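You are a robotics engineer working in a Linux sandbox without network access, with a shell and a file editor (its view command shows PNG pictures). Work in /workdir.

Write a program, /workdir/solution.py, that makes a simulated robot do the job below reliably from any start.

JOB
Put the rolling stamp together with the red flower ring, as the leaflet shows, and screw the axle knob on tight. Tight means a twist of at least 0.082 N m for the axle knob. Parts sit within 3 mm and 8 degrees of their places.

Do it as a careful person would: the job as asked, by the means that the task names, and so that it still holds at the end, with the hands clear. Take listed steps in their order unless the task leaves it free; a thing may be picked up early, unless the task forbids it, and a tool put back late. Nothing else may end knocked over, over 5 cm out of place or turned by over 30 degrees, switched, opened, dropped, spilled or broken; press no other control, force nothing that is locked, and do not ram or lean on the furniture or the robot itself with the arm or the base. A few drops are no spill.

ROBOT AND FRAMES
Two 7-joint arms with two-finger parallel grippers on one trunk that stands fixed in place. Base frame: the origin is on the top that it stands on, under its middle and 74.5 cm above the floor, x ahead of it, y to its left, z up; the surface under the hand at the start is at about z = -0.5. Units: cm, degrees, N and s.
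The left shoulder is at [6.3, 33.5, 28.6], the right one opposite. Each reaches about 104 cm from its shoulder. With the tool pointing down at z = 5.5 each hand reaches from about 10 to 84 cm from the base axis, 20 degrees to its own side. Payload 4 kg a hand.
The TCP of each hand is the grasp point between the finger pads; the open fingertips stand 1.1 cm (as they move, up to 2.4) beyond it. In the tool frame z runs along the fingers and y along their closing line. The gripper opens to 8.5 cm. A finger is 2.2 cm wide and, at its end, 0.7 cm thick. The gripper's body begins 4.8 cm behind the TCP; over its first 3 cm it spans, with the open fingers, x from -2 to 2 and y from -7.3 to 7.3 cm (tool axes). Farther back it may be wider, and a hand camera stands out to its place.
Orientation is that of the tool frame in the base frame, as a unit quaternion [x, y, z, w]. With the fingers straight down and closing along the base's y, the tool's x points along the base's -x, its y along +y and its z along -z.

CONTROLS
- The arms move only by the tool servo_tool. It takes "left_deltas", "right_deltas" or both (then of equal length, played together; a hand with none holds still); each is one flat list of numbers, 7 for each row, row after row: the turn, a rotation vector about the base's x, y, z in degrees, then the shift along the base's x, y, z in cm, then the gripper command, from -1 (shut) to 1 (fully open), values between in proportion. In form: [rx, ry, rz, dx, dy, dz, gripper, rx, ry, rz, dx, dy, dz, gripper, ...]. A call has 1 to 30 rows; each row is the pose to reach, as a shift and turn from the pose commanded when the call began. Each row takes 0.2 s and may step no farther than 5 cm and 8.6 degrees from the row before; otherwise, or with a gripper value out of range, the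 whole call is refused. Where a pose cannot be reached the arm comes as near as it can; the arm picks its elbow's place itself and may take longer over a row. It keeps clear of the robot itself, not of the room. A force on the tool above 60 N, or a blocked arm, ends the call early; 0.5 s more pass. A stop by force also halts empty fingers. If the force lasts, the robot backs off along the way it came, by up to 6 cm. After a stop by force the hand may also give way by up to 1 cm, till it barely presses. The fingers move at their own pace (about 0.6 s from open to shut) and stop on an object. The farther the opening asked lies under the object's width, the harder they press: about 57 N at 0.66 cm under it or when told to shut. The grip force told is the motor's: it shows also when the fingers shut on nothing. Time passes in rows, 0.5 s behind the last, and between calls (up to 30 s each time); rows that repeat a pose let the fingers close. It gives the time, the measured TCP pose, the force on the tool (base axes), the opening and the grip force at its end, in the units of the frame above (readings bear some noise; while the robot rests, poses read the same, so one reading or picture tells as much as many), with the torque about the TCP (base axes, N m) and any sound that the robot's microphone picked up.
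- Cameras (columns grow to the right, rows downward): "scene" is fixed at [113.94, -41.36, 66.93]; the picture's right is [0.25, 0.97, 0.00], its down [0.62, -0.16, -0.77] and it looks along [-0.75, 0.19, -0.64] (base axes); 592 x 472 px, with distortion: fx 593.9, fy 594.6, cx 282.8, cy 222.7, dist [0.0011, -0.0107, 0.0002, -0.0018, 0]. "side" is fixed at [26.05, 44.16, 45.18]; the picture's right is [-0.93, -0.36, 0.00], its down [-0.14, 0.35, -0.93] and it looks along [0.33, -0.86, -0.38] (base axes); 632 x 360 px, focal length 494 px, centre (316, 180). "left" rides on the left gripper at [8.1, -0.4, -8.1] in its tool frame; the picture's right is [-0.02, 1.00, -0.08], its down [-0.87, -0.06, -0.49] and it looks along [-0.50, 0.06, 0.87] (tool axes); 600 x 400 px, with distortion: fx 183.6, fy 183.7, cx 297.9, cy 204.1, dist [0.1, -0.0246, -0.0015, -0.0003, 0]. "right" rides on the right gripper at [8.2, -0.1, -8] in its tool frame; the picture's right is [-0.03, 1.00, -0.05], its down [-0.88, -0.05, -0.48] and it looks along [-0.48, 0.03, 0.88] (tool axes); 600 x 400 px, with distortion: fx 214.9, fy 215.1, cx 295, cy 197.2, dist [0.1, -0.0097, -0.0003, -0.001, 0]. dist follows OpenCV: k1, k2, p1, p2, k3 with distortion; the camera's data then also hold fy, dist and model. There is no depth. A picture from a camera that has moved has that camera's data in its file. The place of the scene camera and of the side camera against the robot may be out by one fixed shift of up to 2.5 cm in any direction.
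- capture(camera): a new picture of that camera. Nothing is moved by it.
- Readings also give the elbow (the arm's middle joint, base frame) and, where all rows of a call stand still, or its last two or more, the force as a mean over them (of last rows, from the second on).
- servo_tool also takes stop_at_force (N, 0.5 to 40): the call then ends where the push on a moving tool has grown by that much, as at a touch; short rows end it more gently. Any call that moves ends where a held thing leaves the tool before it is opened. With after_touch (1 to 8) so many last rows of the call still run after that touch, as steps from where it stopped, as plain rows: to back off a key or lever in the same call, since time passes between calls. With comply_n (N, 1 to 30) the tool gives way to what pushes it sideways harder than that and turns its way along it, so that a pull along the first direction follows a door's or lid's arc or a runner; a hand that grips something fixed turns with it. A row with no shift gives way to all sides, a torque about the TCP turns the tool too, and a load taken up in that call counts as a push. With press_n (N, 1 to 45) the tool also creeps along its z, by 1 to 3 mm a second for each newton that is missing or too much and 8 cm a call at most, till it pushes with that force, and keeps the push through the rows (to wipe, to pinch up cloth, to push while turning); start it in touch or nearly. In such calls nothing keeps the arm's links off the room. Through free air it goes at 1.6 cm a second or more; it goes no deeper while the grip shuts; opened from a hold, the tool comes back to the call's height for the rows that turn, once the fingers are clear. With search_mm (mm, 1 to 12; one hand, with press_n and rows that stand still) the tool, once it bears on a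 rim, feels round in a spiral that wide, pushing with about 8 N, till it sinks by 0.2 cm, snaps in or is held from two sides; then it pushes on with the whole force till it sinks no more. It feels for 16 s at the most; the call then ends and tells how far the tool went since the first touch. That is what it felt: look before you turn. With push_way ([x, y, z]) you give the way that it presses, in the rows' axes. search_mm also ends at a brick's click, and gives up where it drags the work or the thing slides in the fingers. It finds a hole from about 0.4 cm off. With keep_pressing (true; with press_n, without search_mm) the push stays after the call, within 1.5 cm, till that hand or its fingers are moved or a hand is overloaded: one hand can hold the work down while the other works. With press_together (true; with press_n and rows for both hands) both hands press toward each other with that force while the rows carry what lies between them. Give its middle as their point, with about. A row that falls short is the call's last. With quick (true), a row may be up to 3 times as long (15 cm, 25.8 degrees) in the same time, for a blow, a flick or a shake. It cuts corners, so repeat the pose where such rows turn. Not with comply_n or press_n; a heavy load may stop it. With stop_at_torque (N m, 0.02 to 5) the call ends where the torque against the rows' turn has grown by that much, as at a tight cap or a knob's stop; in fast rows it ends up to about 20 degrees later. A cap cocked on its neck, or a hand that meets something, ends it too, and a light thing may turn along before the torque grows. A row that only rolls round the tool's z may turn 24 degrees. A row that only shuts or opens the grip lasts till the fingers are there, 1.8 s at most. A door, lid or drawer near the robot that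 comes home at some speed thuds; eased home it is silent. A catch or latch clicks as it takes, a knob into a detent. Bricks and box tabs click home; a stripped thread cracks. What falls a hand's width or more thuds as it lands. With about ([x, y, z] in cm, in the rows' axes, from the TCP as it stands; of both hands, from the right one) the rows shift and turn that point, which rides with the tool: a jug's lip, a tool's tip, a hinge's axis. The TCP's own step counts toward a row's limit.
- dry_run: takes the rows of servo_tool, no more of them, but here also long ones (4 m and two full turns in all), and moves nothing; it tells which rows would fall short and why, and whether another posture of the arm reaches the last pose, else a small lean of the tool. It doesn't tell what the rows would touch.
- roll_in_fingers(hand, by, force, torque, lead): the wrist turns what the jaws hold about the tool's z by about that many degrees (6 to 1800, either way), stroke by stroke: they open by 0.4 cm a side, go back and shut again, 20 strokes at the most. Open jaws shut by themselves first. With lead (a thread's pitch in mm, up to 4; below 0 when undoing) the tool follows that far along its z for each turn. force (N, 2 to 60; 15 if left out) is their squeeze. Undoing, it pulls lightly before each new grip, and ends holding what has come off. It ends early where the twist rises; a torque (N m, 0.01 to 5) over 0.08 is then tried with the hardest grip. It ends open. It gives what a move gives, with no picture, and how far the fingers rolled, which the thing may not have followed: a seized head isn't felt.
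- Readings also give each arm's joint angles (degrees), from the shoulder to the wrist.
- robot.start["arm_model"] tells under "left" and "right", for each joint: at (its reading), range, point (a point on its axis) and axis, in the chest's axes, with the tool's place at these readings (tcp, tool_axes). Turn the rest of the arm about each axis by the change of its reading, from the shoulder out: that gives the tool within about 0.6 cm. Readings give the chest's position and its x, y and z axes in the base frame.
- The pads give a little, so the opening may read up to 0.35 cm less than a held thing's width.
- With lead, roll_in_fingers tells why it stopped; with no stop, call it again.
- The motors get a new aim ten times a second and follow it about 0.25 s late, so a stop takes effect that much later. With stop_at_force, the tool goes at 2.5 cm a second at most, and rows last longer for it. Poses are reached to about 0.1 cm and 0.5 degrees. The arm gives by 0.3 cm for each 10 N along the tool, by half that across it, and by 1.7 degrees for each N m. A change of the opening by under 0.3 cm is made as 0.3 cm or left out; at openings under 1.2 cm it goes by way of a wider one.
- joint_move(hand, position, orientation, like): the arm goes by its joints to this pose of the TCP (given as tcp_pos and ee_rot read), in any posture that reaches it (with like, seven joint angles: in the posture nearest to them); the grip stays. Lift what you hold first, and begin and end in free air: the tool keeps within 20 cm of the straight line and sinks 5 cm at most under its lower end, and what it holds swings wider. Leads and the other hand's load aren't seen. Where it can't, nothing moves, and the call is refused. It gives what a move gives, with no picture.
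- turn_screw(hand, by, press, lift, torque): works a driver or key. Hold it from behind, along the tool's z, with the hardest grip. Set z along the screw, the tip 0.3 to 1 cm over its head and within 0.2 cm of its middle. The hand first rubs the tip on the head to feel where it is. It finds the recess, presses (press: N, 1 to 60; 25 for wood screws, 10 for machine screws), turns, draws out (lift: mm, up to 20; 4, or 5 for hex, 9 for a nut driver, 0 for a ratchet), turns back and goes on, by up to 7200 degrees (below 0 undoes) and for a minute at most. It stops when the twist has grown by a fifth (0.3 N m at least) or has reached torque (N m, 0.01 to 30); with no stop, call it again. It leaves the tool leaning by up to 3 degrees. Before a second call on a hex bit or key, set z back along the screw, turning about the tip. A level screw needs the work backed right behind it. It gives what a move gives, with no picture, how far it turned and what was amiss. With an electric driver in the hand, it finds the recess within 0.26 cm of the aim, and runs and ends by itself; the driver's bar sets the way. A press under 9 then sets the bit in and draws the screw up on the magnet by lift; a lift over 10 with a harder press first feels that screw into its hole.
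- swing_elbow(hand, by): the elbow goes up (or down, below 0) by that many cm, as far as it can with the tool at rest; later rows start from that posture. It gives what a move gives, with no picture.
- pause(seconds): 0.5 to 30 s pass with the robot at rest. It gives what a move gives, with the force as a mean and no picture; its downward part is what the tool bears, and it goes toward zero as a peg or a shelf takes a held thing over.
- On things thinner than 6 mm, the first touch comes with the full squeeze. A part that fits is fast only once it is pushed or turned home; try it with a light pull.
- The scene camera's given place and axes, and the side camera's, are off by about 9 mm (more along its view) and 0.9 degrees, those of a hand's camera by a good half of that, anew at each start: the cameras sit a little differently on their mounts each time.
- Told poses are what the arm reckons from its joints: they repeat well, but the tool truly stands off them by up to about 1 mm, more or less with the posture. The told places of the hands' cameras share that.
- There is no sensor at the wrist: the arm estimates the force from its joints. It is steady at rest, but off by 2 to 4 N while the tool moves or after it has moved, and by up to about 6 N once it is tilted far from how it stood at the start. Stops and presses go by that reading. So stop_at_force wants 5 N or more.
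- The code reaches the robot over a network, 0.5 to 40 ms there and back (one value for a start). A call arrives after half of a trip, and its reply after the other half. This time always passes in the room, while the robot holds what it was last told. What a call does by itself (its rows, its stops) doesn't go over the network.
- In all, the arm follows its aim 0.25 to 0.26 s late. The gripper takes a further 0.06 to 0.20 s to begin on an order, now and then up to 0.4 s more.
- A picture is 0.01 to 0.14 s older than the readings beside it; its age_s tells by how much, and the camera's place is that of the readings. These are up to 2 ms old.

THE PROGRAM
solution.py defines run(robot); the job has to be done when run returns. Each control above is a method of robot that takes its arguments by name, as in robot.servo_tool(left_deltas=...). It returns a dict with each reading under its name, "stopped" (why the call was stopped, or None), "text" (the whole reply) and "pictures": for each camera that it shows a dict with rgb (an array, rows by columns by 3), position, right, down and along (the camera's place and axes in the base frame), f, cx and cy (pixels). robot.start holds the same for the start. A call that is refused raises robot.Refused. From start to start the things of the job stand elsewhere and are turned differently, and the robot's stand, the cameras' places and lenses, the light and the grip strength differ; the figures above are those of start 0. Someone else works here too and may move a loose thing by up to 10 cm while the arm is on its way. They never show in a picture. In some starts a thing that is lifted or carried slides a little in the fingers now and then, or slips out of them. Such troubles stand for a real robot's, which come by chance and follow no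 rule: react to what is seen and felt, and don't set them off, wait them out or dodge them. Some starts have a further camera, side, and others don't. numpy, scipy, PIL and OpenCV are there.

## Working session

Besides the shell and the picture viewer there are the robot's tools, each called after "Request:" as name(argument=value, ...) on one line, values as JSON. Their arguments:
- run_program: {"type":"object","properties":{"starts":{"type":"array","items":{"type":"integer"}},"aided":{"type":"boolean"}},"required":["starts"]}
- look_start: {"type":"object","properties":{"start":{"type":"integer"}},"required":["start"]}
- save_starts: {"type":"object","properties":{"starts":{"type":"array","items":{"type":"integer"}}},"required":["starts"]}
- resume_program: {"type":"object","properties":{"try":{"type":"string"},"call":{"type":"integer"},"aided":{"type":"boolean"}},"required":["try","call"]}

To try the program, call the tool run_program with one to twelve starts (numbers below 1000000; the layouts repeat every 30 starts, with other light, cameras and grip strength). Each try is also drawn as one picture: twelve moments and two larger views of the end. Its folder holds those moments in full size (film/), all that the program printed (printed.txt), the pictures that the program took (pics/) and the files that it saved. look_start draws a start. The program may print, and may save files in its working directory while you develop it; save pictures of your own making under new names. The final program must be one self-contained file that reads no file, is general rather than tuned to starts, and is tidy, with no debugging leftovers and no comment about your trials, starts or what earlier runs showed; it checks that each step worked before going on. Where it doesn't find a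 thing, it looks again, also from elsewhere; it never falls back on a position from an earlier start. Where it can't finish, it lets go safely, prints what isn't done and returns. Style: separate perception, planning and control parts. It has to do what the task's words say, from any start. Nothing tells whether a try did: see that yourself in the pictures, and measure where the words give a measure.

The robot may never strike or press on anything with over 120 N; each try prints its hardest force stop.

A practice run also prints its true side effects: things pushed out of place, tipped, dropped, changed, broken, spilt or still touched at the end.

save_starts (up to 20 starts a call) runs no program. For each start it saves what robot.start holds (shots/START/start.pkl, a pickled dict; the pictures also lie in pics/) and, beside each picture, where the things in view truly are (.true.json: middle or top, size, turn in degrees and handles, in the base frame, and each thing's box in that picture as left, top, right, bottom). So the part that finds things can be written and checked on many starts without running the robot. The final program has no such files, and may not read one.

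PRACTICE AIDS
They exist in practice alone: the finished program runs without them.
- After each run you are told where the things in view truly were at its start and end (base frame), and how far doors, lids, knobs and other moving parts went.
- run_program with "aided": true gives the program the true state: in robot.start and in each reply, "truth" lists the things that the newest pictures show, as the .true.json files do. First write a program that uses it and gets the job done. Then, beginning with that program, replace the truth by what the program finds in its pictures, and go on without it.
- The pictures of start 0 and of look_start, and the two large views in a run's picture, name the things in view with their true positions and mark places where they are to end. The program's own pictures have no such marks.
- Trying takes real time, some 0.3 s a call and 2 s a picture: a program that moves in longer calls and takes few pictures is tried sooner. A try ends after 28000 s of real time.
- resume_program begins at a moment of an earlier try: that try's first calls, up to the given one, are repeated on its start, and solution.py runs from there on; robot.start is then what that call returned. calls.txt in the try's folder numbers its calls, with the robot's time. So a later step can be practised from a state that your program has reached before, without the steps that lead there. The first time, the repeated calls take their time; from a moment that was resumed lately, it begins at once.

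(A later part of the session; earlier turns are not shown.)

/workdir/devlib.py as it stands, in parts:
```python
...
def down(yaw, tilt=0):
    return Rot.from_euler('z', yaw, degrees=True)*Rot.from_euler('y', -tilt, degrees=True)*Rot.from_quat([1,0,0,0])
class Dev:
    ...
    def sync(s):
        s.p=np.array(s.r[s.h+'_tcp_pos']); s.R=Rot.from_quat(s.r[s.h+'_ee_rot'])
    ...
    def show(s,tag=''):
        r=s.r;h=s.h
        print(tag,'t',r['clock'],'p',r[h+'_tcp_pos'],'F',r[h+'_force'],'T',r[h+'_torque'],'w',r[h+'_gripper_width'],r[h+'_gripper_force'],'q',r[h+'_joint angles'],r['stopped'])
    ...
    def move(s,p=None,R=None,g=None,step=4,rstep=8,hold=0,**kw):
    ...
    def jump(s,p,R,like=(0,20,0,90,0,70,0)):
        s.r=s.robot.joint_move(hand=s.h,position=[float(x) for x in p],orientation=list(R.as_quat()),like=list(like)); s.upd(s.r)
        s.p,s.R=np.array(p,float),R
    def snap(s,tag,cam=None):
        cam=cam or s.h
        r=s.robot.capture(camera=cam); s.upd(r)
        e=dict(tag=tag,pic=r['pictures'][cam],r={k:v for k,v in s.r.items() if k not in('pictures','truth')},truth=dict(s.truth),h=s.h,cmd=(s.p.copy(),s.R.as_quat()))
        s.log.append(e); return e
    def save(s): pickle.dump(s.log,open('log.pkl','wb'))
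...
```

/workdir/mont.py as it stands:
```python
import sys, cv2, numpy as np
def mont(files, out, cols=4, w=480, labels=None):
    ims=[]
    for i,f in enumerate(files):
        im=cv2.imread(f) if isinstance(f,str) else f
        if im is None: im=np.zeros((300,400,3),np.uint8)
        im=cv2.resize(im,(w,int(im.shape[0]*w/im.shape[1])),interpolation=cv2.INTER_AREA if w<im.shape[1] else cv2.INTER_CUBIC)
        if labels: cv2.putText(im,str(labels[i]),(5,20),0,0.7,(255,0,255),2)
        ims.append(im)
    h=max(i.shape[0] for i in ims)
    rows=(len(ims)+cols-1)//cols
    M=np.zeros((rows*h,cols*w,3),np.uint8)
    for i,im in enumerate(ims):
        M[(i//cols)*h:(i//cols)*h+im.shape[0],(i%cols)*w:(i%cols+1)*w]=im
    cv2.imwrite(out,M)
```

View /workdir/v/a.png

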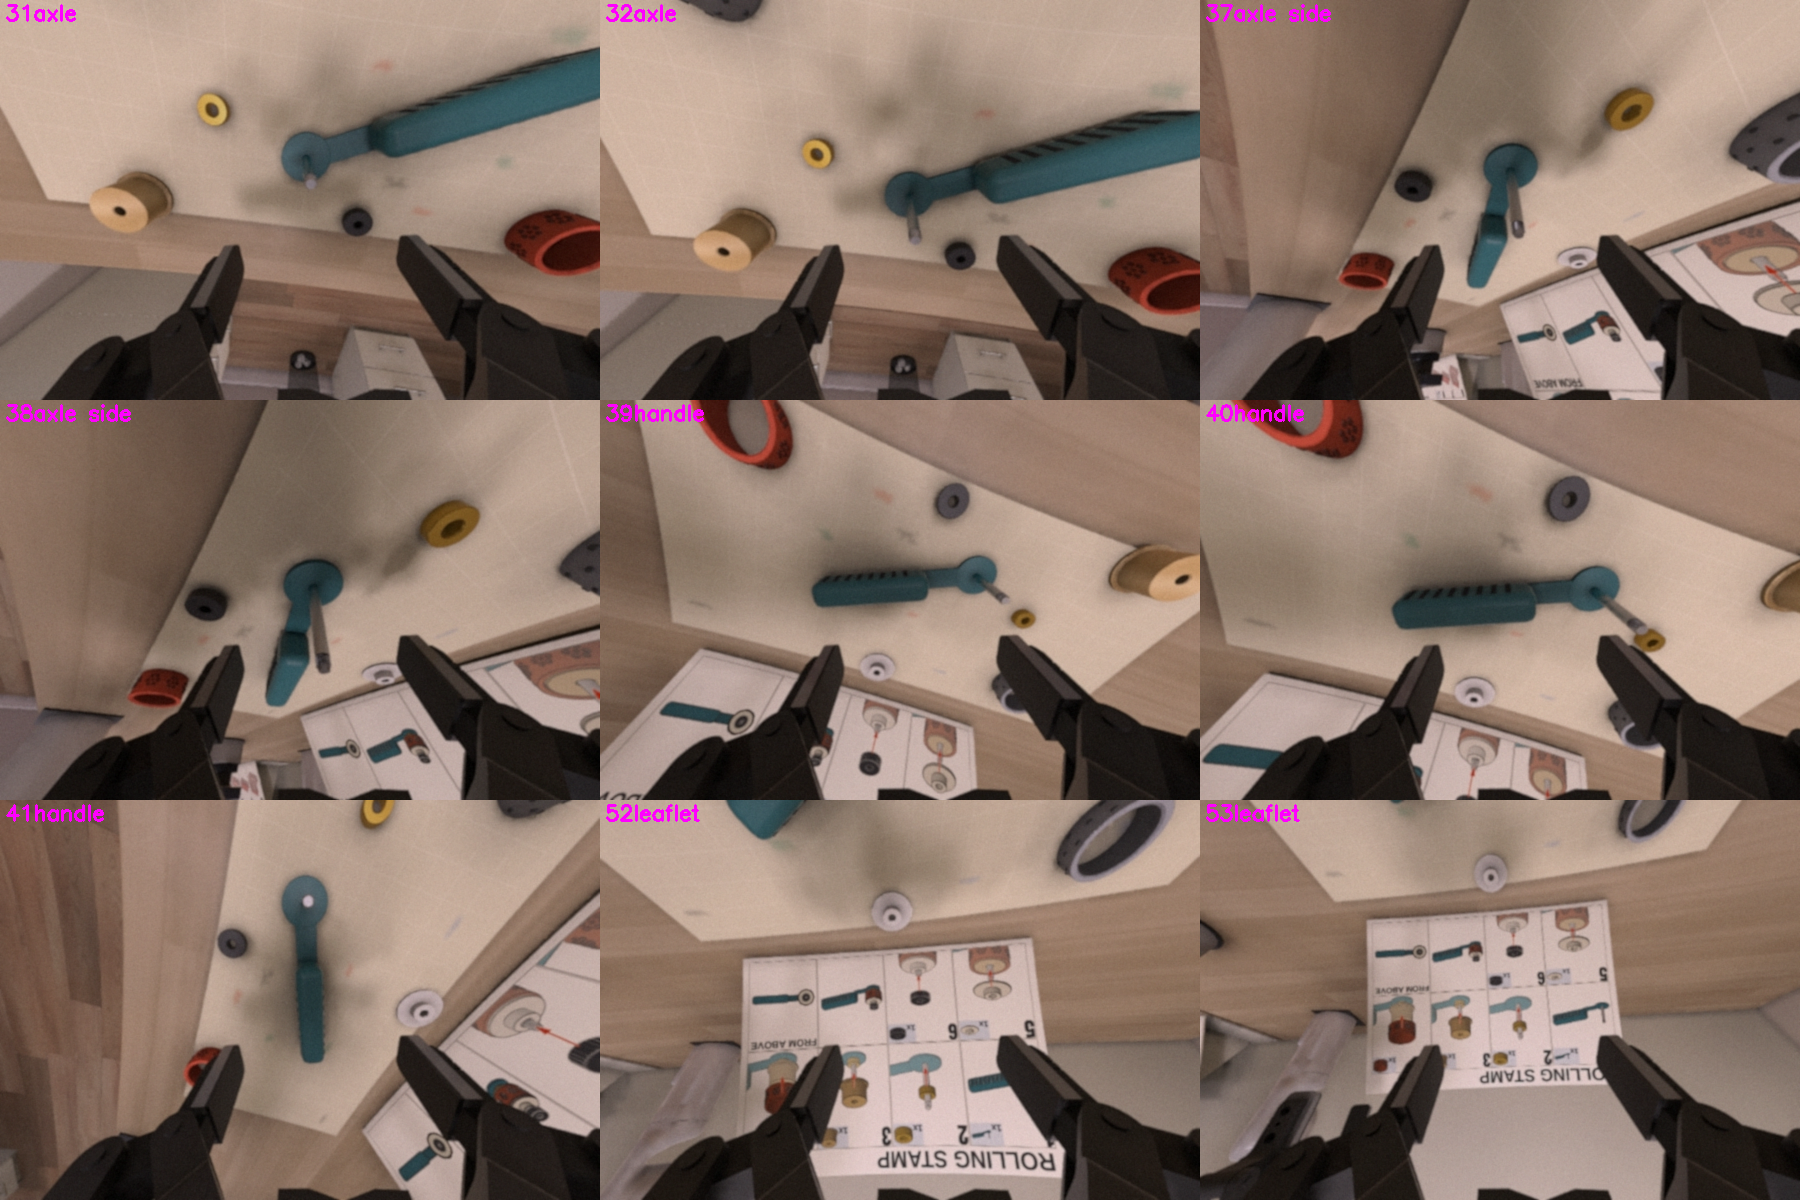

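View /workdir/v/b.png

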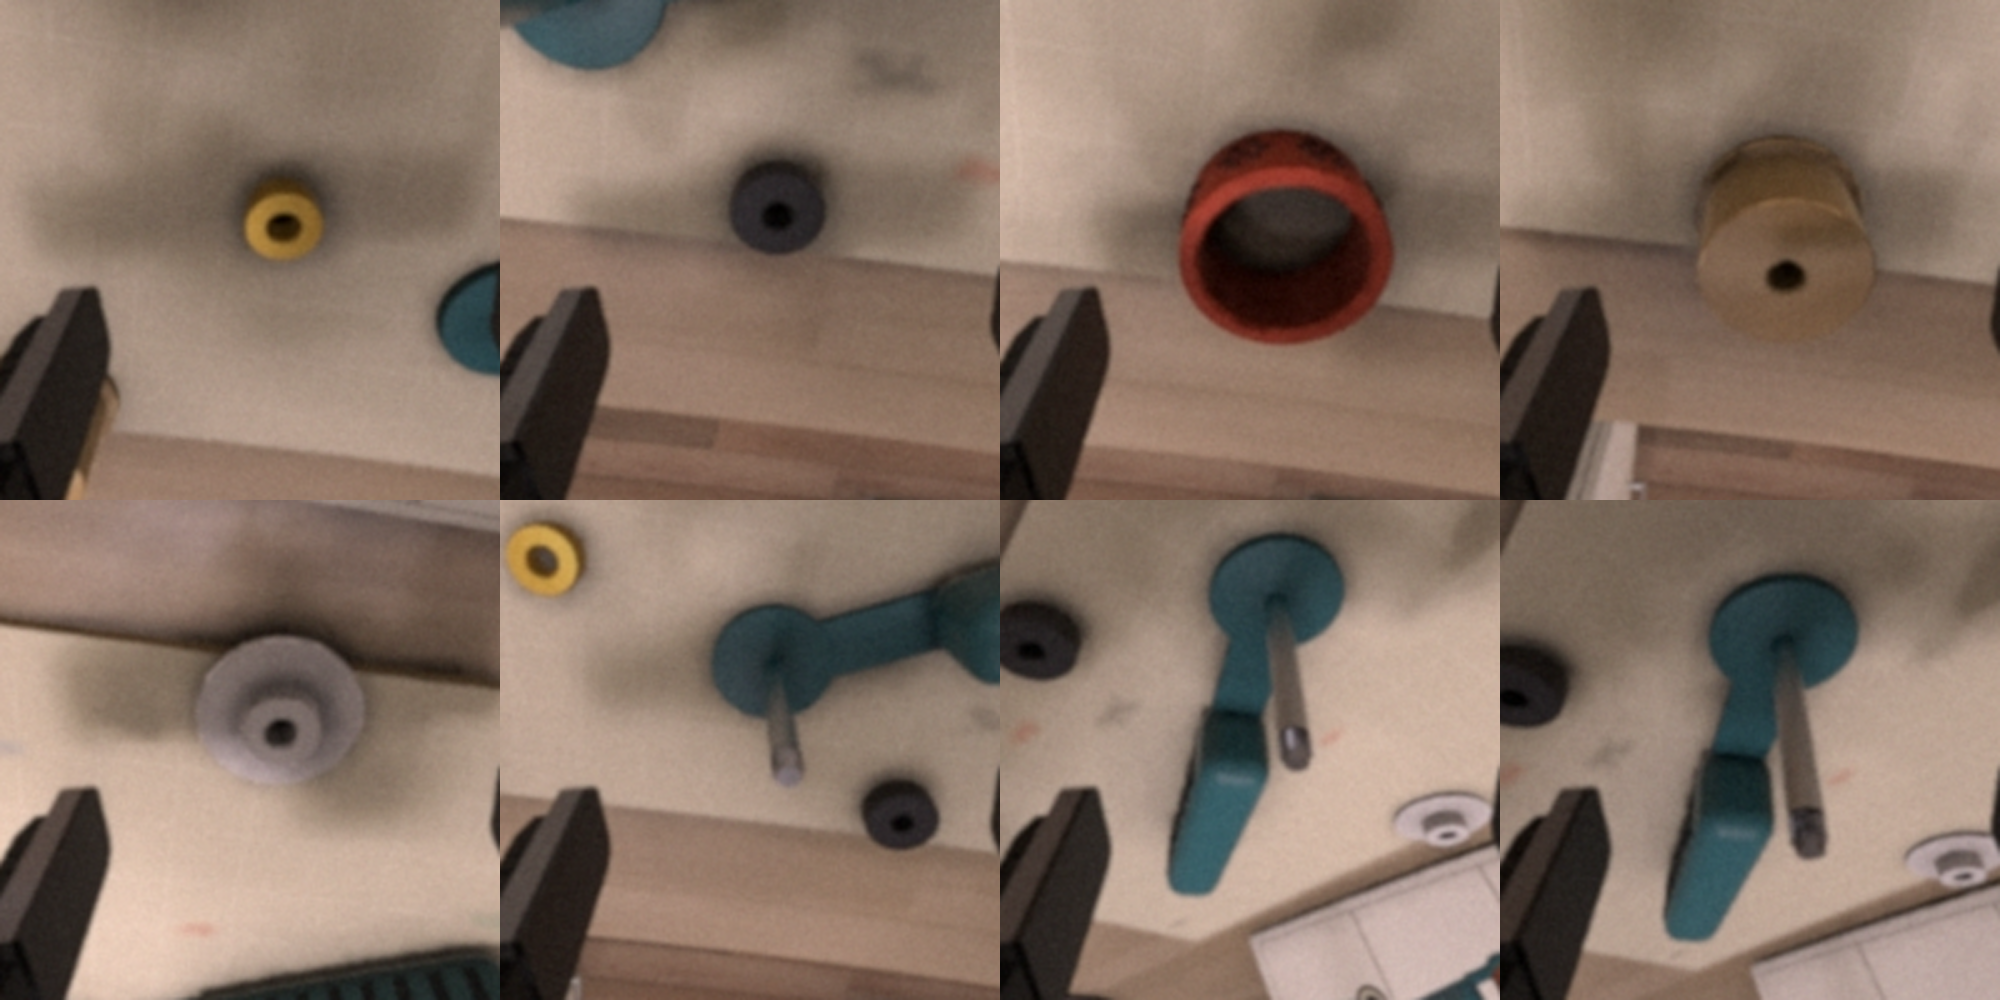

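```bash
cd /workdir; cat > meas.py <<'E'
"""dev: measure dimensions with free radii / heights and hand-eye by bundle adjustment"""
import numpy as np, cv2, pickle, sys
from scipy.spatial.transform import Rotation as Rot
from scipy.optimize import least_squares
from scipy.ndimage import map_coordinates
def cam(pic,d):
    R=np.array([pic['right'],pic['down'],pic['along']]).T
    U,_,V=np.linalg.svd(R); R=U@V
    return R@Rot.from_rotvec(d[:3]).as_matrix(), pic['position']+R@d[3:6]
def proj(pic,d,P):
    R,c=cam(pic,d); q=(P-c)@R; x,y=q[...,0]/q[...,2],q[...,1]/q[...,2]
    k1,k2,p1,p2,k3=pic.get('dist',np.zeros(5)); r2=x*x+y*y; s=1+r2*(k1+r2*(k2+r2*k3))
    return np.stack([pic['f']*(x*s+2*p1*x*y+p2*(r2+2*x*x))+pic['cx'],pic.get('fy',pic['f'])*(y*s+p1*(r2+2*y*y)+2*p2*x*y)+pic['cy']],-1)
# circles: (radius, height, which)
C={'spacer':[(1.07,1.0,'all'),(0.46,1.0,'all')],
 'axle knob':[(1.4,1.3,'far'),(0.42,1.3,'all')],
 'flower ring':[(2.65,2.6,'all'),(2.2,2.6,'all')],
 'roller drum':[(2.1,3.1,'all'),(0.46,3.1,'all'),(2.45,0.3,'near')],
 'side disc':[(2.45,0.3,'far'),(0.46,1.2,'all'),(1.1,1.2,'all')],
 'axle':[(2.2,0.6,'far')]}
L=pickle.load(open(sys.argv[1],'rb'))
V=[e for e in L if e['tag'] in C]
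z0=V[0]['truth']['project board']['foot_top_z'][1]
names=list(C); x0=[0]*6; idx={}
for n in names:
    if n=='axle':
        t=V[0]['truth']['roller handle']; a=np.radians(t['yaw']); c=np.array(t['centre'][:2])-7.65*np.array([np.cos(a),np.sin(a)])
    else: c=V[0]['truth'][n]['centre'][:2]
    idx[n]=len(x0); x0+=list(c)
    for r,h,_ in C[n]: x0+=[r,h+z0]
x=np.array(x0,float); x0=x.copy()
def pts(x,n,k,ang):
    i=idx[n]; r,h=x[i+2+2*k:i+4+2*k]
    return np.stack([x[i]+r*np.cos(ang),x[i+1]+r*np.sin(ang),h+0*ang],-1)
for it,rng in enumerate([12,8,5,3,2,2,2]):
    obs=[]
    for e in V:
        n=e['tag']; pic=e['pic']; im=cv2.GaussianBlur(pic['rgb'].astype(np.float32),(0,0),0.8)
        for k,(r,h,w) in enumerate(C[n]):
            if it<2 and not(n in('flower ring',) and k==0 or r<0.5 or n=='axle'): continue
            ang=np.linspace(0,2*np.pi,48,endpoint=False)
            v=pic['position'][:2]-x[idx[n]:idx[n]+2]; f=np.cos(ang-np.arctan2(v[1],v[0]))
            if w=='far': ang=ang[f<0.1]
            if w=='near': ang=ang[f>0.1]
            u=proj(pic,x,pts(x,n,k,ang)); t=proj(pic,x,pts(x,n,k,ang+0.01))-u; t/=np.linalg.norm(t,axis=1)[:,None]; nr=np.c_[t[:,1],-t[:,0]]
            s=np.arange(-rng-0.5,rng+0.51,0.1); Q=u[:,None]+s[None,:,None]*nr[:,None]
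            pr=np.stack([map_coordinates(im[...,c],[Q[...,1],Q[...,0]],order=1,mode='nearest') for c in range(3)],-1)
            g=np.linalg.norm(pr[:,10:]-pr[:,:-10],axis=-1); j=g.argmax(1); ok=(j>0)&(j<g.shape[1]-1)
            q=u+s[5:-5][j][:,None]*nr
            obs.append((pic,n,k,ang[ok],q[ok],nr[ok]))
    def res(x):
        out=[((proj(pic,x,pts(x,n,k,ang))-q)*nr).sum(1) for pic,n,k,ang,q,nr in obs]
        w=np.r_[[100]*3,[1]*3,np.ones(len(x)-6)*(100 if it<2 else 1)]
        return np.concatenate(out+[(x-x0)*w])
    s=least_squares(res,x,loss='cauchy',f_scale=max(rng/6,0.3),max_nfev=12); x=s.x
    print(it,np.median(abs(s.fun)),np.degrees(x[:3]).round(2),x[3:6].round(3))
for n in names:
    i=idx[n]; print(n,(x[i:i+2]-x0[i:i+2]).round(3),[(round(x[i+2+2*k],3),round(x[i+3+2*k]-z0,3)) for k in range(len(C[n]))])
pickle.dump((x,idx),open('meas.pkl','wb'))
for pic,n,k,ang,q,nr in obs:
    r=((proj(pic,x,pts(x,n,k,ang))-q)*nr).sum(1)
    if C[n][k][0]<0.5 or (n=='flower ring' and k==0):
        sh=least_squares(lambda p:nr@p[:2]+p[2]-r,[0,0,0],loss='cauchy',f_scale=0.3).x; print(n,sh.round(2),end=' | ')
E
time python3 meas.py runs/004_start9/log.pkl
```

```text
0 1.6902796058669458 [0.08 0.93 0.48] [-0.407  0.235  0.357]
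1 0.5642801084451888 [0.83 0.4  0.24] [-0.343  0.418  0.306]
2 0.41470333340747206 [0.39 0.21 0.19] [-0.306  0.346  0.28 ]
3 0.36939095164244196 [-0.02  0.18  0.25] [-0.3    0.251  0.286]
4 0.32783400344038877 [-0.02  0.15  0.23] [-0.291  0.248  0.3  ]
5 0.3098334301368552 [0.03 0.11 0.22] [-0.283  0.262  0.287]
6 0.3082623704588334 [0.03 0.08 0.21] [-0.278  0.262  0.286]
spacer [ 0.072 -0.108] [(np.float64(1.062), np.float64(1.079)), (np.float64(0.479), np.float64(1.098))]
axle knob [-0.337  0.063] [(np.float64(1.769), np.float64(0.238)), (np.float64(0.919), np.float64(1.464))]
flower ring [ 0.06  -0.002] [(np.float64(2.232), np.float64(3.101)), (np.float64(2.145), np.float64(2.605))]
roller drum [ 0.065 -0.093] [(np.float64(2.108), np.float64(3.131)), (np.float64(0.43), np.float64(3.132)), (np.float64(2.422), np.float64(-0.015))]
side disc [ 0.037 -0.086] [(np.float64(2.442), np.float64(0.363)), (np.float64(0.418), np.float64(1.23)), (np.float64(1.102), np.float64(1.226))]
axle [ 0.136 -0.166] [(np.float64(2.195), np.float64(0.533))]
spacer [-0.06  0.05  0.22] | spacer [ 0.01 -0.25 -0.14] | spacer [-0.46  0.71 -0.91] | spacer [-1.01  1.75 -0.55] | spacer [-0.71  0.54 -0.15] | spacer [ 0.2  -0.03 -0.1 ] | axle knob [ 0.21 -0.22  0.16] | axle knob [ 0.05  0.07 -0.12] | axle knob [ 0.6   0.38 -0.11] | axle knob [-0.18  0.13 -0.18] | axle knob [ 0.22 -0.44  0.15] | axle knob [ 0.71  0.64 -0.17] | flower ring [ 0.12 -0.86  0.95] | flower ring [0.05 0.45 0.53] | flower ring [-0.02 -0.96  0.67] | flower ring [-0.48  0.7   0.49] | flower ring [-0.38 -0.98  0.73] | flower ring [0.01 0.33 0.04] | roller drum [-0.01  0.19  0.04] | roller drum [ 0.35 -0.56  0.13] | roller drum [ 0.03 -0.24 -0.02] | roller drum [-0.41  0.19 -0.1 ] | roller drum [ 0.08 -0.04 -0.05] | roller drum [-0.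    0.37 -0.03] | side disc [0.19 0.12 0.21] | side disc [ 0.38 -0.52  0.12] | side disc [-0.14  0.08 -0.11] | side disc [-0.06  0.09 -0.07] | side disc [0.51 0.22 0.28] | side disc [ 0.31 -0.09 -0.13] | 
real	0m12.769s
user	0m19.877s
sys	0m0.176s
```

```bash
cd /workdir; python3 -c "
import pickle;x,idx=pickle.load(open('meas.pkl','rb'))
for n,i in idx.items(): print(n,x[i:i+2].round(3))"
cat > solution.py <<'E'
import sys; sys.path.insert(0,'/workdir')
from devlib import *
x,idx=pickle.load(open('/workdir/meas.pkl','rb'))
ext=lambda w: 2.43-5.7+np.sqrt(5.7**2-((w-1.3)/2)**2)
G=lambda w: w/4.25-1
def run(robot):
    d=Dev(robot,'left'); z0=0.40
    d.jump([50,30,28],down(0))
    ax=x[idx['axle']:idx['axle']+2]
    def settle(p):
        p=np.array(p,float)
        d.move(p,hold=1)
        for i in range(3):
            e=p-np.array(d.r['left_tcp_pos'])
            print('   settle err',e.round(2))
            if np.abs(e[:2]).max()<0.02: break
            d.move(d.p+e,hold=1)
    seat=z0+0.6
    for name,w,h,low,sq in [('spacer',2.12,1.0,0.2,0.3),('roller drum',4.2,3.1,1.4,0.3),('flower ring',5.3,2.6,1.2,0.15),('side disc',2.2,1.2,0.45,0.3),('axle knob',2.8,1.3,0.25,0.3)]:
        c=x[idx[name]:idx[name]+2] if name!='axle knob' else np.array([51.05,32.82])
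        off=low+ext(w)
        d.move([c[0],c[1],13],down(0),g=G(w+1.6))
        d.move([c[0],c[1],z0+off+0.5]); settle([c[0],c[1],z0+off]); d.snap(name+' pre')
        d.move(g=G(w-sq),hold=5); d.show(name+' grip'); d.snap(name+' grip')
        d.move([c[0],c[1],z0+6.65+off+1.0]); d.show('lift')
        d.move([ax[0]-4,ax[1],z0+6.65+off+1.0],hold=1); d.snap(name+' look')
        settle([ax[0],ax[1],z0+6.65+off+0.3]); d.snap(name+' over'); d.show('over')
        if name=='axle knob':
            d.move(d.p-[0,0,1.5],step=0.1,stop_at_force=6); d.show('down'); print('foot z',d.r['left_tcp_pos'][2]-off-z0)
            d.snap('knob on'); break
        goal={'spacer':0.6,'roller drum':1.6,'flower ring':1.9,'side disc':4.7}[name]
        d.move([d.p[0],d.p[1],z0+goal+off-0.5],step=0.3,stop_at_force=6); d.show('down'); print('foot z',d.r['left_tcp_pos'][2]-off-z0)
        d.snap(name+' down')
        if d.r['left_tcp_pos'][2]-off-z0>goal+0.4:
            d.move(hold=3,press_n=10,search_mm=3); d.show('search'); print('foot z',d.r['left_tcp_pos'][2]-off-z0)
            d.move([d.p[0],d.p[1],z0+goal+off-0.5],step=0.3,stop_at_force=6); d.show('down'); print('foot z',d.r['left_tcp_pos'][2]-off-z0)
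        d.move(d.p+[0,0,0.05],g=G(w+1.0),hold=4)
        d.move([d.p[0],d.p[1],13]); d.snap(name+' done'); print(d.truth[name],d.truth['roller handle'])
    d.save()
E
```

```text
spacer [65.772 26.392]
axle knob [50.663 32.963]
flower ring [34.16  29.598]
roller drum [71.465 35.907]
side disc [54.137 10.614]
axle [57.752 28.101]
```

Request:
run_program(starts=[9], aided=true)

```text
start 9: the program ran to its end; ended at 110 s after 97 calls; force stops 0; side effects: roller nut is still touched; picture: runs/005_start9/film.png
truly, at the start (base frame, cm): roller handle middle [51.2, 24.1, 3.7], turned -147.0 degrees; spacer middle [65.7, 26.5, 0.9], turned 113.0 degrees; roller drum middle [71.4, 36.0, 1.9], turned -125.0 degrees; flower ring middle [34.1, 29.6, 1.7], turned 38.0 degrees; side disc middle [54.1, 10.7, 1.0], turned 56.0 degrees; axle knob middle [51.0, 32.9, 1.0], turned 131.0 degrees; rolling stamp leaflet middle [53.8, -5.0, 13.0], turned -174.0 degrees; project board middle [54.3, 22.2, 0.0], turned -172.0 degrees
truly, at the end (base frame, cm): roller handle middle [51.0, 24.6, 3.7], turned -152.0 degrees; spacer middle [60.3, 23.8, 0.9], turned 108.0 degrees; roller drum middle [57.7, 28.3, 2.5], turned -127.0 degrees; flower ring middle [57.8, 28.4, 2.6], turned 37.0 degrees; side disc middle [57.7, 28.3, 4.6], turned 75.0 degrees; axle knob middle [57.7, 28.3, 7.7], turned 132.0 degrees; project board middle [54.4, 22.2, 0.0], turned -172.0 degrees; dot ring middle [72.1, 17.5, 1.7], turned -172.0 degrees; rolling stamp leaflet middle [53.8, -5.0, 13.0], turned -174.0 degrees

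resync t 91.9 p [57.83, 28.04, 6.83] F [-1.9, 0.5, 0.8] T [-0.01, -0.07, 0.16] w 2.2 14.1 q [5.2, 43.5, -0.2, 89.2, 0.3, 47.3, -5.5] stopped in row 4 (left hand): it sank and bears again, or is held from two sides; the commanded pose is now the measured one
    ['the left tool went since the first touch: [0.01, -0.05, -2.22]', 'stopped in row 4 (left hand): it sank and bears again, or is held from two sides; the commanded pose is now the measured one']
search t 91.9 p [57.83, 28.04, 6.83] F [-1.9, 0.5, 0.8] T [-0.01, -0.07, 0.16] w 2.2 14.1 q [5.2, 43.5, -0.2, 89.2, 0.3, 47.3, -5.5] stopped in row 4 (left hand): it sank and bears again, or is held from two sides; the commanded pose is now the measured one
foot z 3.567790922537257
down t 93.0 p [57.84, 28.06, 7.44] F [-0.4, 0.1, -1.4] T [-0.01, 0.07, -0.09] w 2.2 13.6 q [5.3, 42.9, -0.2, 89.1, 0.3, 48.0, -5.6] None
foot z 4.177790922537257
{'name': 'side disc', 'centre': [57.8, 28.2, 4.6], 'size': [4.9, 4.9, 1.2], 'yaw': 57.0, 'tilt': 0, 'foot_top_z': [4.0, 5.2]} {'name': 'roller handle', 'centre': [51.3, 24.1, 3.7], 'size': [19.7, 4.4, 6.7], 'yaw': -148.0, 'tilt': 0, 'foot_top_z': [0.4, 7.1]}
   settle err [ 0.04 -0.06  0.08]
   settle err [-0.07  0.04 -0.07]
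   settle err [ 0.02 -0.03 -0.07]
axle knob grip t 103.7 p [51.04, 32.84, 3.01] F [0.7, 1.5, -0.5] T [-0.19, 0.09, 0.15] w 2.72 19.3 q [-0.1, 41.2, -0.2, 105.5, 0.5, 33.2, -0.5] None
lift t 104.8 p [51.08, 32.85, 10.73] F [0.4, 2.5, 0.2] T [-0.33, 0.09, 0.04] w 2.72 19.5 q [-0.2, 32.8, -0.4, 102.3, 0.4, 44.7, -0.5] None
   settle err [-0.02 -0.01  0.  ]
over t 107.1 p [57.77, 28.11, 9.98] F [-0.2, -1.0, 0.5] T [0.16, 0.05, 0.07] w 2.72 19.4 q [5.3, 40.6, 0.0, 88.0, 0.2, 51.4, -5.4] None
resync t 109.5 p [57.8, 28.16, 9.65] F [0.2, -1.7, 0.4] T [0.33, 0.12, 0.14] w 2.72 18.7 q [5.2, 40.9, -0.1, 88.1, 0.1, 50.9, -5.3] stopped in row 9 (left hand): the force on the tool changed by as much as was asked; the commanded pose now lies on the row's line, as far along as the tool got
    ["stopped in row 9 (left hand): the force on the tool changed by as much as was asked; the commanded pose now lies on the row's line, as far along as the tool got"]
down t 109.5 p [57.8, 28.16, 9.65] F [0.2, -1.7, 0.4] T [0.33, 0.12, 0.14] w 2.72 18.7 q [5.2, 40.9, -0.1, 88.1, 0.1, 50.9, -5.3] stopped in row 9 (left hand): the force on the tool changed by as much as was asked; the commanded pose now lies on the row's line, as far along as the tool got
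foot z 6.619557539448792
```

```bash
cd /workdir; grep -v "^resync" runs/005_start9/printed.txt | sed -E 's/ q \[[^]]*\]//' | cut -c1-230; python3 -c "
from mont import *
import pickle
L=pickle.load(open('runs/005_start9/log.pkl','rb'))
ims=[e['pic']['rgb'][110:370,170:430,::-1].copy() for e in L]
mont(ims,'v/b.png',cols=6,w=330,labels=[e['tag'] for e in L])
"
```

```text
   settle err [0.   0.01 0.06]
spacer grip t 13.7 p [65.76, 26.39, 3.07] F [0.7, -0.3, 0.9] T [0.08, 0.11, 0.11] w 1.88 0.2 None
lift t 14.6 p [65.75, 26.39, 10.66] F [0.0, -1.0, 1.2] T [0.16, 0.01, 0.04] w 1.88 0.0 None
   settle err [ 0.01  0.   -0.02]
over t 17.3 p [57.74, 28.1, 9.99] F [0.6, 0.3, 0.5] T [-0.08, 0.06, 0.1] w 1.88 0.1 None
down t 22.4 p [57.78, 28.13, 3.36] F [-1.2, 0.8, 4.3] T [-0.02, 0.12, 0.16] w 1.84 0.0 None
foot z 0.34476473661819307
{'name': 'spacer', 'centre': [60.3, 23.8, 0.9], 'size': [2.2, 2.1, 1.0], 'yaw': 108.0, 'tilt': 0, 'foot_top_z': [0.4, 1.4]} {'name': 'roller handle', 'centre': [51.2, 24.1, 3.7], 'size': [19.7, 4.4, 6.7], 'yaw': -147.0, 'tilt': 0,
   settle err [ 0.04 -0.01 -0.02]
   settle err [ 0.04 -0.01 -0.02]
   settle err [-0.06  0.04  0.07]
roller drum grip t 38.7 p [71.47, 35.92, 4.09] F [0.8, 0.1, 0.4] T [0.12, 0.07, -0.08] w 4.12 14.2 None
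lift t 39.6 p [71.47, 35.92, 11.74] F [0.3, 0.2, -0.3] T [0.04, 0.2, 0.18] w 4.12 14.9 None
   settle err [0.02 0.   0.07]
   settle err [ 0.02  0.   -0.05]
   settle err [-0.04  0.06 -0.03]
over t 45.3 p [57.77, 28.2, 11.01] F [0.7, 1.6, 0.7] T [-0.03, 0.17, 0.12] w 4.12 15.0 None
down t 49.8 p [57.75, 28.18, 5.12] F [0.3, 1.3, 1.6] T [-0.07, -0.1, 0.18] w 4.12 15.0 None
foot z 1.0775141723538195
{'name': 'roller drum', 'centre': [57.7, 28.3, 2.4], 'size': [4.9, 4.9, 3.1], 'yaw': -124.0, 'tilt': 0, 'foot_top_z': [0.9, 4.0]} {'name': 'roller handle', 'centre': [51.3, 24.1, 3.7], 'size': [19.7, 4.4, 6.7], 'yaw': -147.0, 'til
   settle err [-0.01 -0.02 -0.02]
   settle err [-0.02 -0.02 -0.03]
   settle err [0.02 0.06 0.08]
flower ring grip t 61.5 p [34.19, 29.64, 3.69] F [1.8, 0.1, 2.4] T [-0.04, 0.14, 0.02] w 5.2 1.2 None
lift t 62.5 p [34.12, 29.6, 11.37] F [0.4, -0.9, -2.2] T [0.17, 0.03, -0.08] w 5.2 1.8 None
   settle err [-0.05 -0.04  0.06]
   settle err [ 0.01  0.06 -0.04]
   settle err [ 0.02  0.02 -0.02]
over t 68.2 p [57.72, 28.09, 10.62] F [-1.0, -1.2, -0.8] T [0.31, -0.06, 0.18] w 5.2 1.2 None
down t 72.5 p [57.74, 28.15, 5.06] F [0.6, 0.5, -0.8] T [0.0, 0.11, 0.25] w 5.24 4.3 None
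foot z 1.3923975419669925
{'name': 'flower ring', 'centre': [57.8, 28.2, 2.6], 'size': [5.3, 5.3, 2.6], 'yaw': 38.0, 'tilt': 0, 'foot_top_z': [1.3, 3.9]} {'name': 'roller handle', 'centre': [51.3, 24.1, 3.7], 'size': [19.7, 4.4, 6.7], 'yaw': -147.0, 'tilt'
   settle err [ 0.02 -0.02  0.01]
side disc grip t 80.8 p [54.11, 10.64, 3.25] F [0.8, -1.3, 0.1] T [0.31, 0.03, 0.03] w 2.2 13.6 None
lift t 81.9 p [54.14, 10.58, 10.97] F [0.5, -0.4, -0.7] T [0.17, 0.0, -0.03] w 2.2 13.8 None
   settle err [ 0.03 -0.02  0.04]
   settle err [ 0.03 -0.01  0.  ]
   settle err [-0.02  0.    0.01]
over t 86.6 p [57.77, 28.1, 10.2] F [-1.0, -0.9, -0.1] T [0.09, -0.04, 0.16] w 2.2 14.0 None
    ["stopped in row 4 (left hand): the force on the tool changed by as much as was asked; the commanded pose now lies on the row's line, as far along as the tool got"]
down t 87.9 p [57.81, 28.07, 9.77] F [1.1, -0.2, -0.7] T [0.26, 0.24, 0.1] w 2.2 13.6 stopped in row 4 (left hand): the force on the tool changed by as much as was asked; the commanded pose now lies on the row's line, as far along
foot z 6.507790922537255
    ['the left tool went since the first touch: [0.01, -0.05, -2.22]', 'stopped in row 4 (left hand): it sank and bears again, or is held from two sides; the commanded pose is now the measured one']
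search t 91.9 p [57.83, 28.04, 6.83] F [-1.9, 0.5, 0.8] T [-0.01, -0.07, 0.16] w 2.2 14.1 stopped in row 4 (left hand): it sank and bears again, or is held from two sides; the commanded pose is now the measured one
foot z 3.567790922537257
down t 93.0 p [57.84, 28.06, 7.44] F [-0.4, 0.1, -1.4] T [-0.01, 0.07, -0.09] w 2.2 13.6 None
foot z 4.177790922537257
{'name': 'side disc', 'centre': [57.8, 28.2, 4.6], 'size': [4.9, 4.9, 1.2], 'yaw': 57.0, 'tilt': 0, 'foot_top_z': [4.0, 5.2]} {'name': 'roller handle', 'centre': [51.3, 24.1, 3.7], 'size': [19.7, 4.4, 6.7], 'yaw': -148.0, 'tilt': 
   settle err [ 0.04 -0.06  0.08]
   settle err [-0.07  0.04 -0.07]
   settle err [ 0.02 -0.03 -0.07]
axle knob grip t 103.7 p [51.04, 32.84, 3.01] F [0.7, 1.5, -0.5] T [-0.19, 0.09, 0.15] w 2.72 19.3 None
lift t 104.8 p [51.08, 32.85, 10.73] F [0.4, 2.5, 0.2] T [-0.33, 0.09, 0.04] w 2.72 19.5 None
   settle err [-0.02 -0.01  0.  ]
over t 107.1 p [57.77, 28.11, 9.98] F [-0.2, -1.0, 0.5] T [0.16, 0.05, 0.07] w 2.72 19.4 None
    ["stopped in row 9 (left hand): the force on the tool changed by as much as was asked; the commanded pose now lies on the row's line, as far along as the tool got"]
down t 109.5 p [57.8, 28.16, 9.65] F [0.2, -1.7, 0.4] T [0.33, 0.12, 0.14] w 2.72 18.7 stopped in row 9 (left hand): the force on the tool changed by as much as was asked; the commanded pose now lies on the row's line, as far alon
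foot z 6.619557539448792
```

View /workdir/v/b.png

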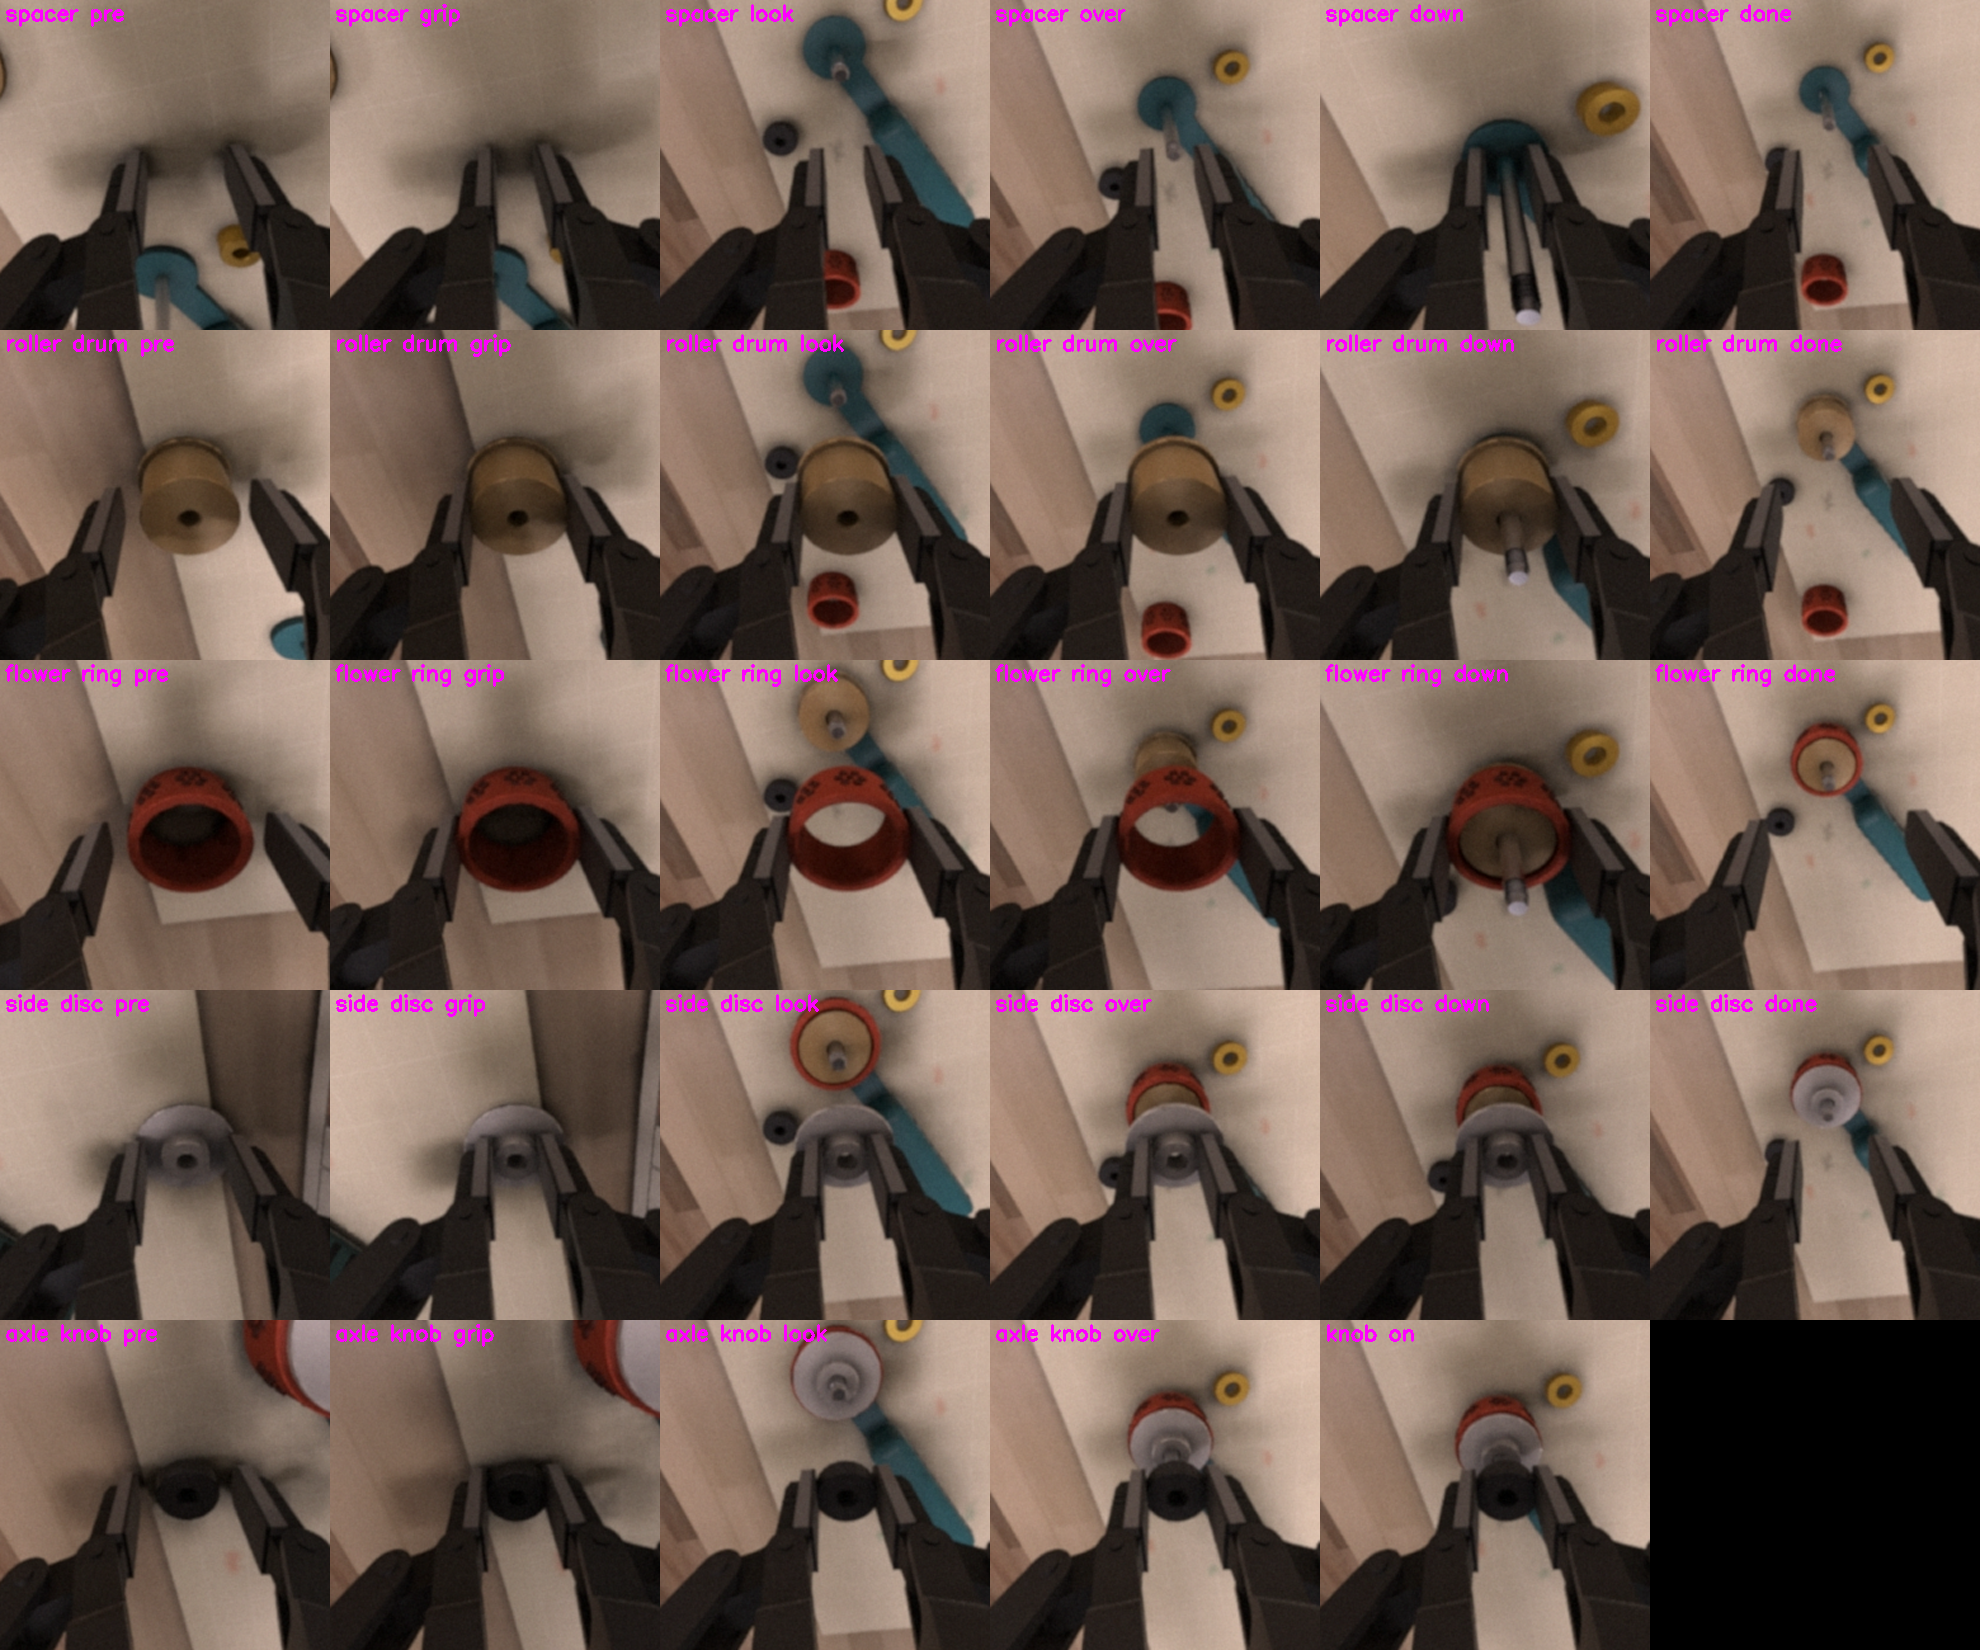

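```bash
cd /workdir; cat > solution.py <<'E'
import sys; sys.path.insert(0,'/workdir')
from devlib import *
G=lambda w: w/4.25-1
def run(robot):
    print(list(robot.start))
    d=Dev.__new__(Dev); d.robot=robot; d.h='left'; d.log=[]; d.truth={}; d.g=G(2.5)
    d.r=robot.pause(seconds=0.5); d.sync(); d.show('start'); d.snap('s')
    def tr():
        d.snap('t'); print('      ',d.truth['axle knob']['centre'],d.truth['axle knob']['yaw'],d.truth['axle knob']['tilt'],'handle',d.truth['roller handle']['centre'],d.truth['roller handle']['yaw'])
    tr()
    d.move(hold=3,press_n=10,search_mm=3); tr()
    for k in range(3):
        for i in range(4):
            d.move(R=Rot.from_euler('z',-35 if k==0 else -60,degrees=True)*d.R,rstep=10,press_n=10); tr()
        d.move(g=G(3.8),hold=3); d.show('open'); tr()
        d.move(R=Rot.from_euler('z',120,degrees=True)*d.R,rstep=20); d.move(R=Rot.from_euler('z',120,degrees=True)*d.R,rstep=20); tr()
        d.move(g=G(2.3),hold=4); d.show('shut'); tr()
    d.save()
E
```

```text
(no output)
```

Request:
resume_program(try="runs/005_start9", call=96, aided=true)

```text
start 9: the program ran to its end; ended at 177 s after 50 calls; force stops 0; side effects: roller nut is still touched; picture: runs/006_start9/film.png
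truly, at the start (base frame, cm): roller handle middle [51.2, 24.1, 3.7], turned -147.0 degrees; spacer middle [65.7, 26.5, 0.9], turned 113.0 degrees; roller drum middle [71.4, 36.0, 1.9], turned -125.0 degrees; flower ring middle [34.1, 29.6, 1.7], turned 38.0 degrees; side disc middle [54.1, 10.7, 1.0], turned 56.0 degrees; axle knob middle [51.0, 32.9, 1.0], turned 131.0 degrees; rolling stamp leaflet middle [53.8, -5.0, 13.0], turned -174.0 degrees; project board middle [54.3, 22.2, 0.0], turned -172.0 degrees
truly, at the end (base frame, cm): roller handle middle [51.3, 24.5, 3.7], turned -151.0 degrees; spacer middle [60.3, 23.8, 0.9], turned 108.0 degrees; roller drum middle [58.0, 28.2, 2.4], turned -126.0 degrees; flower ring middle [58.0, 28.3, 2.6], turned 38.0 degrees; side disc middle [57.9, 28.3, 4.6], turned 76.0 degrees; axle knob middle [58.0, 28.2, 7.5], turned -126.0 degrees; project board middle [54.4, 22.2, 0.0], turned -172.0 degrees; dot ring middle [72.2, 17.5, 1.7], turned -172.0 degrees; rolling stamp leaflet middle [53.8, -5.0, 13.0], turned -174.0 degrees
8.2 p [58.18, 28.37, 8.96] F [2.3, 5.8, 10.8] T [-0.14, 0.47, 0.1] w 2.72 27.5 q [17.5, 42.9, 21.0, 88.0, -17.7, 52.5, 89.0] None
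    []
       [58.2, 28.3, 7.6] 174.0 0 handle [51.7, 24.2, 3.7] -148.0
resync t 150.3 p [58.33, 28.35, 8.95] F [3.4, 2.8, 8.6] T [0.14, 0.58, 0.0] w 2.68 27.1 q [6.8, 41.9, 2.9, 87.6, -2.2, 50.3, 136.6] None
    []
       [58.1, 28.3, 7.5] 114.0 0 handle [51.7, 24.2, 3.7] -148.0
open t 152.3 p [58.32, 28.35, 8.95] F [1.6, -0.6, -0.9] T [0.08, 0.28, 0.02] w 3.8 0.0 q [6.7, 41.9, 2.7, 87.5, -2.2, 50.4, 136.8] None
       [58.1, 28.3, 7.5] 114.0 0 handle [51.6, 24.2, 3.7] -148.0
resync t 154.6 p [57.99, 28.02, 8.3] F [0.5, 1.7, -0.4] T [-0.24, 0.13, 0.08] w 3.8 0.1 q [36.9, 53.7, 58.1, 89.8, -49.1, 64.8, 52.7] None
    []
       [58.1, 28.3, 7.5] 114.0 0 handle [51.6, 24.2, 3.7] -148.0
shut t 159.4 p [58.01, 28.03, 8.39] F [0.6, 0.6, -1.7] T [-0.11, 0.16, 0.06] w 2.68 21.1 q [40.4, 58.8, 68.1, 89.9, -57.0, 71.2, -62.4] None
       [58.0, 28.3, 7.5] 114.0 0 handle [51.5, 24.2, 3.7] -148.0
resync t 161.5 p [57.97, 28.08, 8.36] F [-3.7, 1.4, 9.1] T [-0.07, 0.18, 0.13] w 2.68 21.2 q [35.3, 52.0, 54.4, 89.8, -46.2, 62.8, -9.3] None
    []
       [58.0, 28.3, 7.5] 54.0 0 handle [51.5, 24.2, 3.8] -148.0
resync t 163.6 p [58.05, 28.22, 8.36] F [-2.2, 2.5, 8.9] T [0.01, 0.31, 0.12] w 2.68 21.4 q [27.5, 46.8, 38.5, 88.9, -32.8, 56.2, 40.9] None
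    []
       [58.2, 28.3, 7.5] -6.0 1 handle [51.5, 24.5, 3.8] -150.0
resync t 165.7 p [58.18, 28.31, 8.34] F [0.4, 3.0, 9.0] T [0.03, 0.28, 0.08] w 2.68 21.7 q [17.5, 43.4, 20.9, 88.4, -18.2, 51.6, 89.4] None
    []
       [58.2, 28.3, 7.5] -66.0 0 handle [51.5, 24.6, 3.7] -151.0
resync t 167.8 p [58.32, 28.27, 8.32] F [1.4, 3.5, 9.3] T [0.04, 0.17, -0.02] w 2.68 21.5 q [6.9, 42.4, 2.9, 88.0, -2.4, 49.4, 136.4] None
    []
       [58.1, 28.3, 7.5] -126.0 0 handle [51.5, 24.6, 3.7] -151.0
open t 169.8 p [58.28, 28.27, 8.32] F [-0.4, 0.0, 0.5] T [0.07, -0.06, -0.06] w 3.8 0.1 q [6.8, 42.4, 2.8, 87.9, -2.4, 49.5, 136.5] None
       [58.1, 28.3, 7.5] -126.0 0 handle [51.4, 24.5, 3.7] -151.0
resync t 172.1 p [58.05, 28.0, 7.8] F [-1.0, -0.1, -0.1] T [0.0, -0.09, 0.08] w 3.8 0.0 q [36.1, 53.6, 56.5, 89.9, -48.6, 63.6, 52.3] None
    []
       [58.1, 28.3, 7.5] -126.0 0 handle [51.4, 24.5, 3.7] -151.0
shut t 176.8 p [58.04, 28.07, 7.82] F [2.1, -0.1, -1.4] T [0.06, 0.04, 0.06] w 2.68 20.8 q [40.3, 59.2, 67.7, 90.3, -57.5, 70.5, -61.7] None
       [58.0, 28.2, 7.5] -126.0 0 handle [51.3, 24.5, 3.7] -151.0
```

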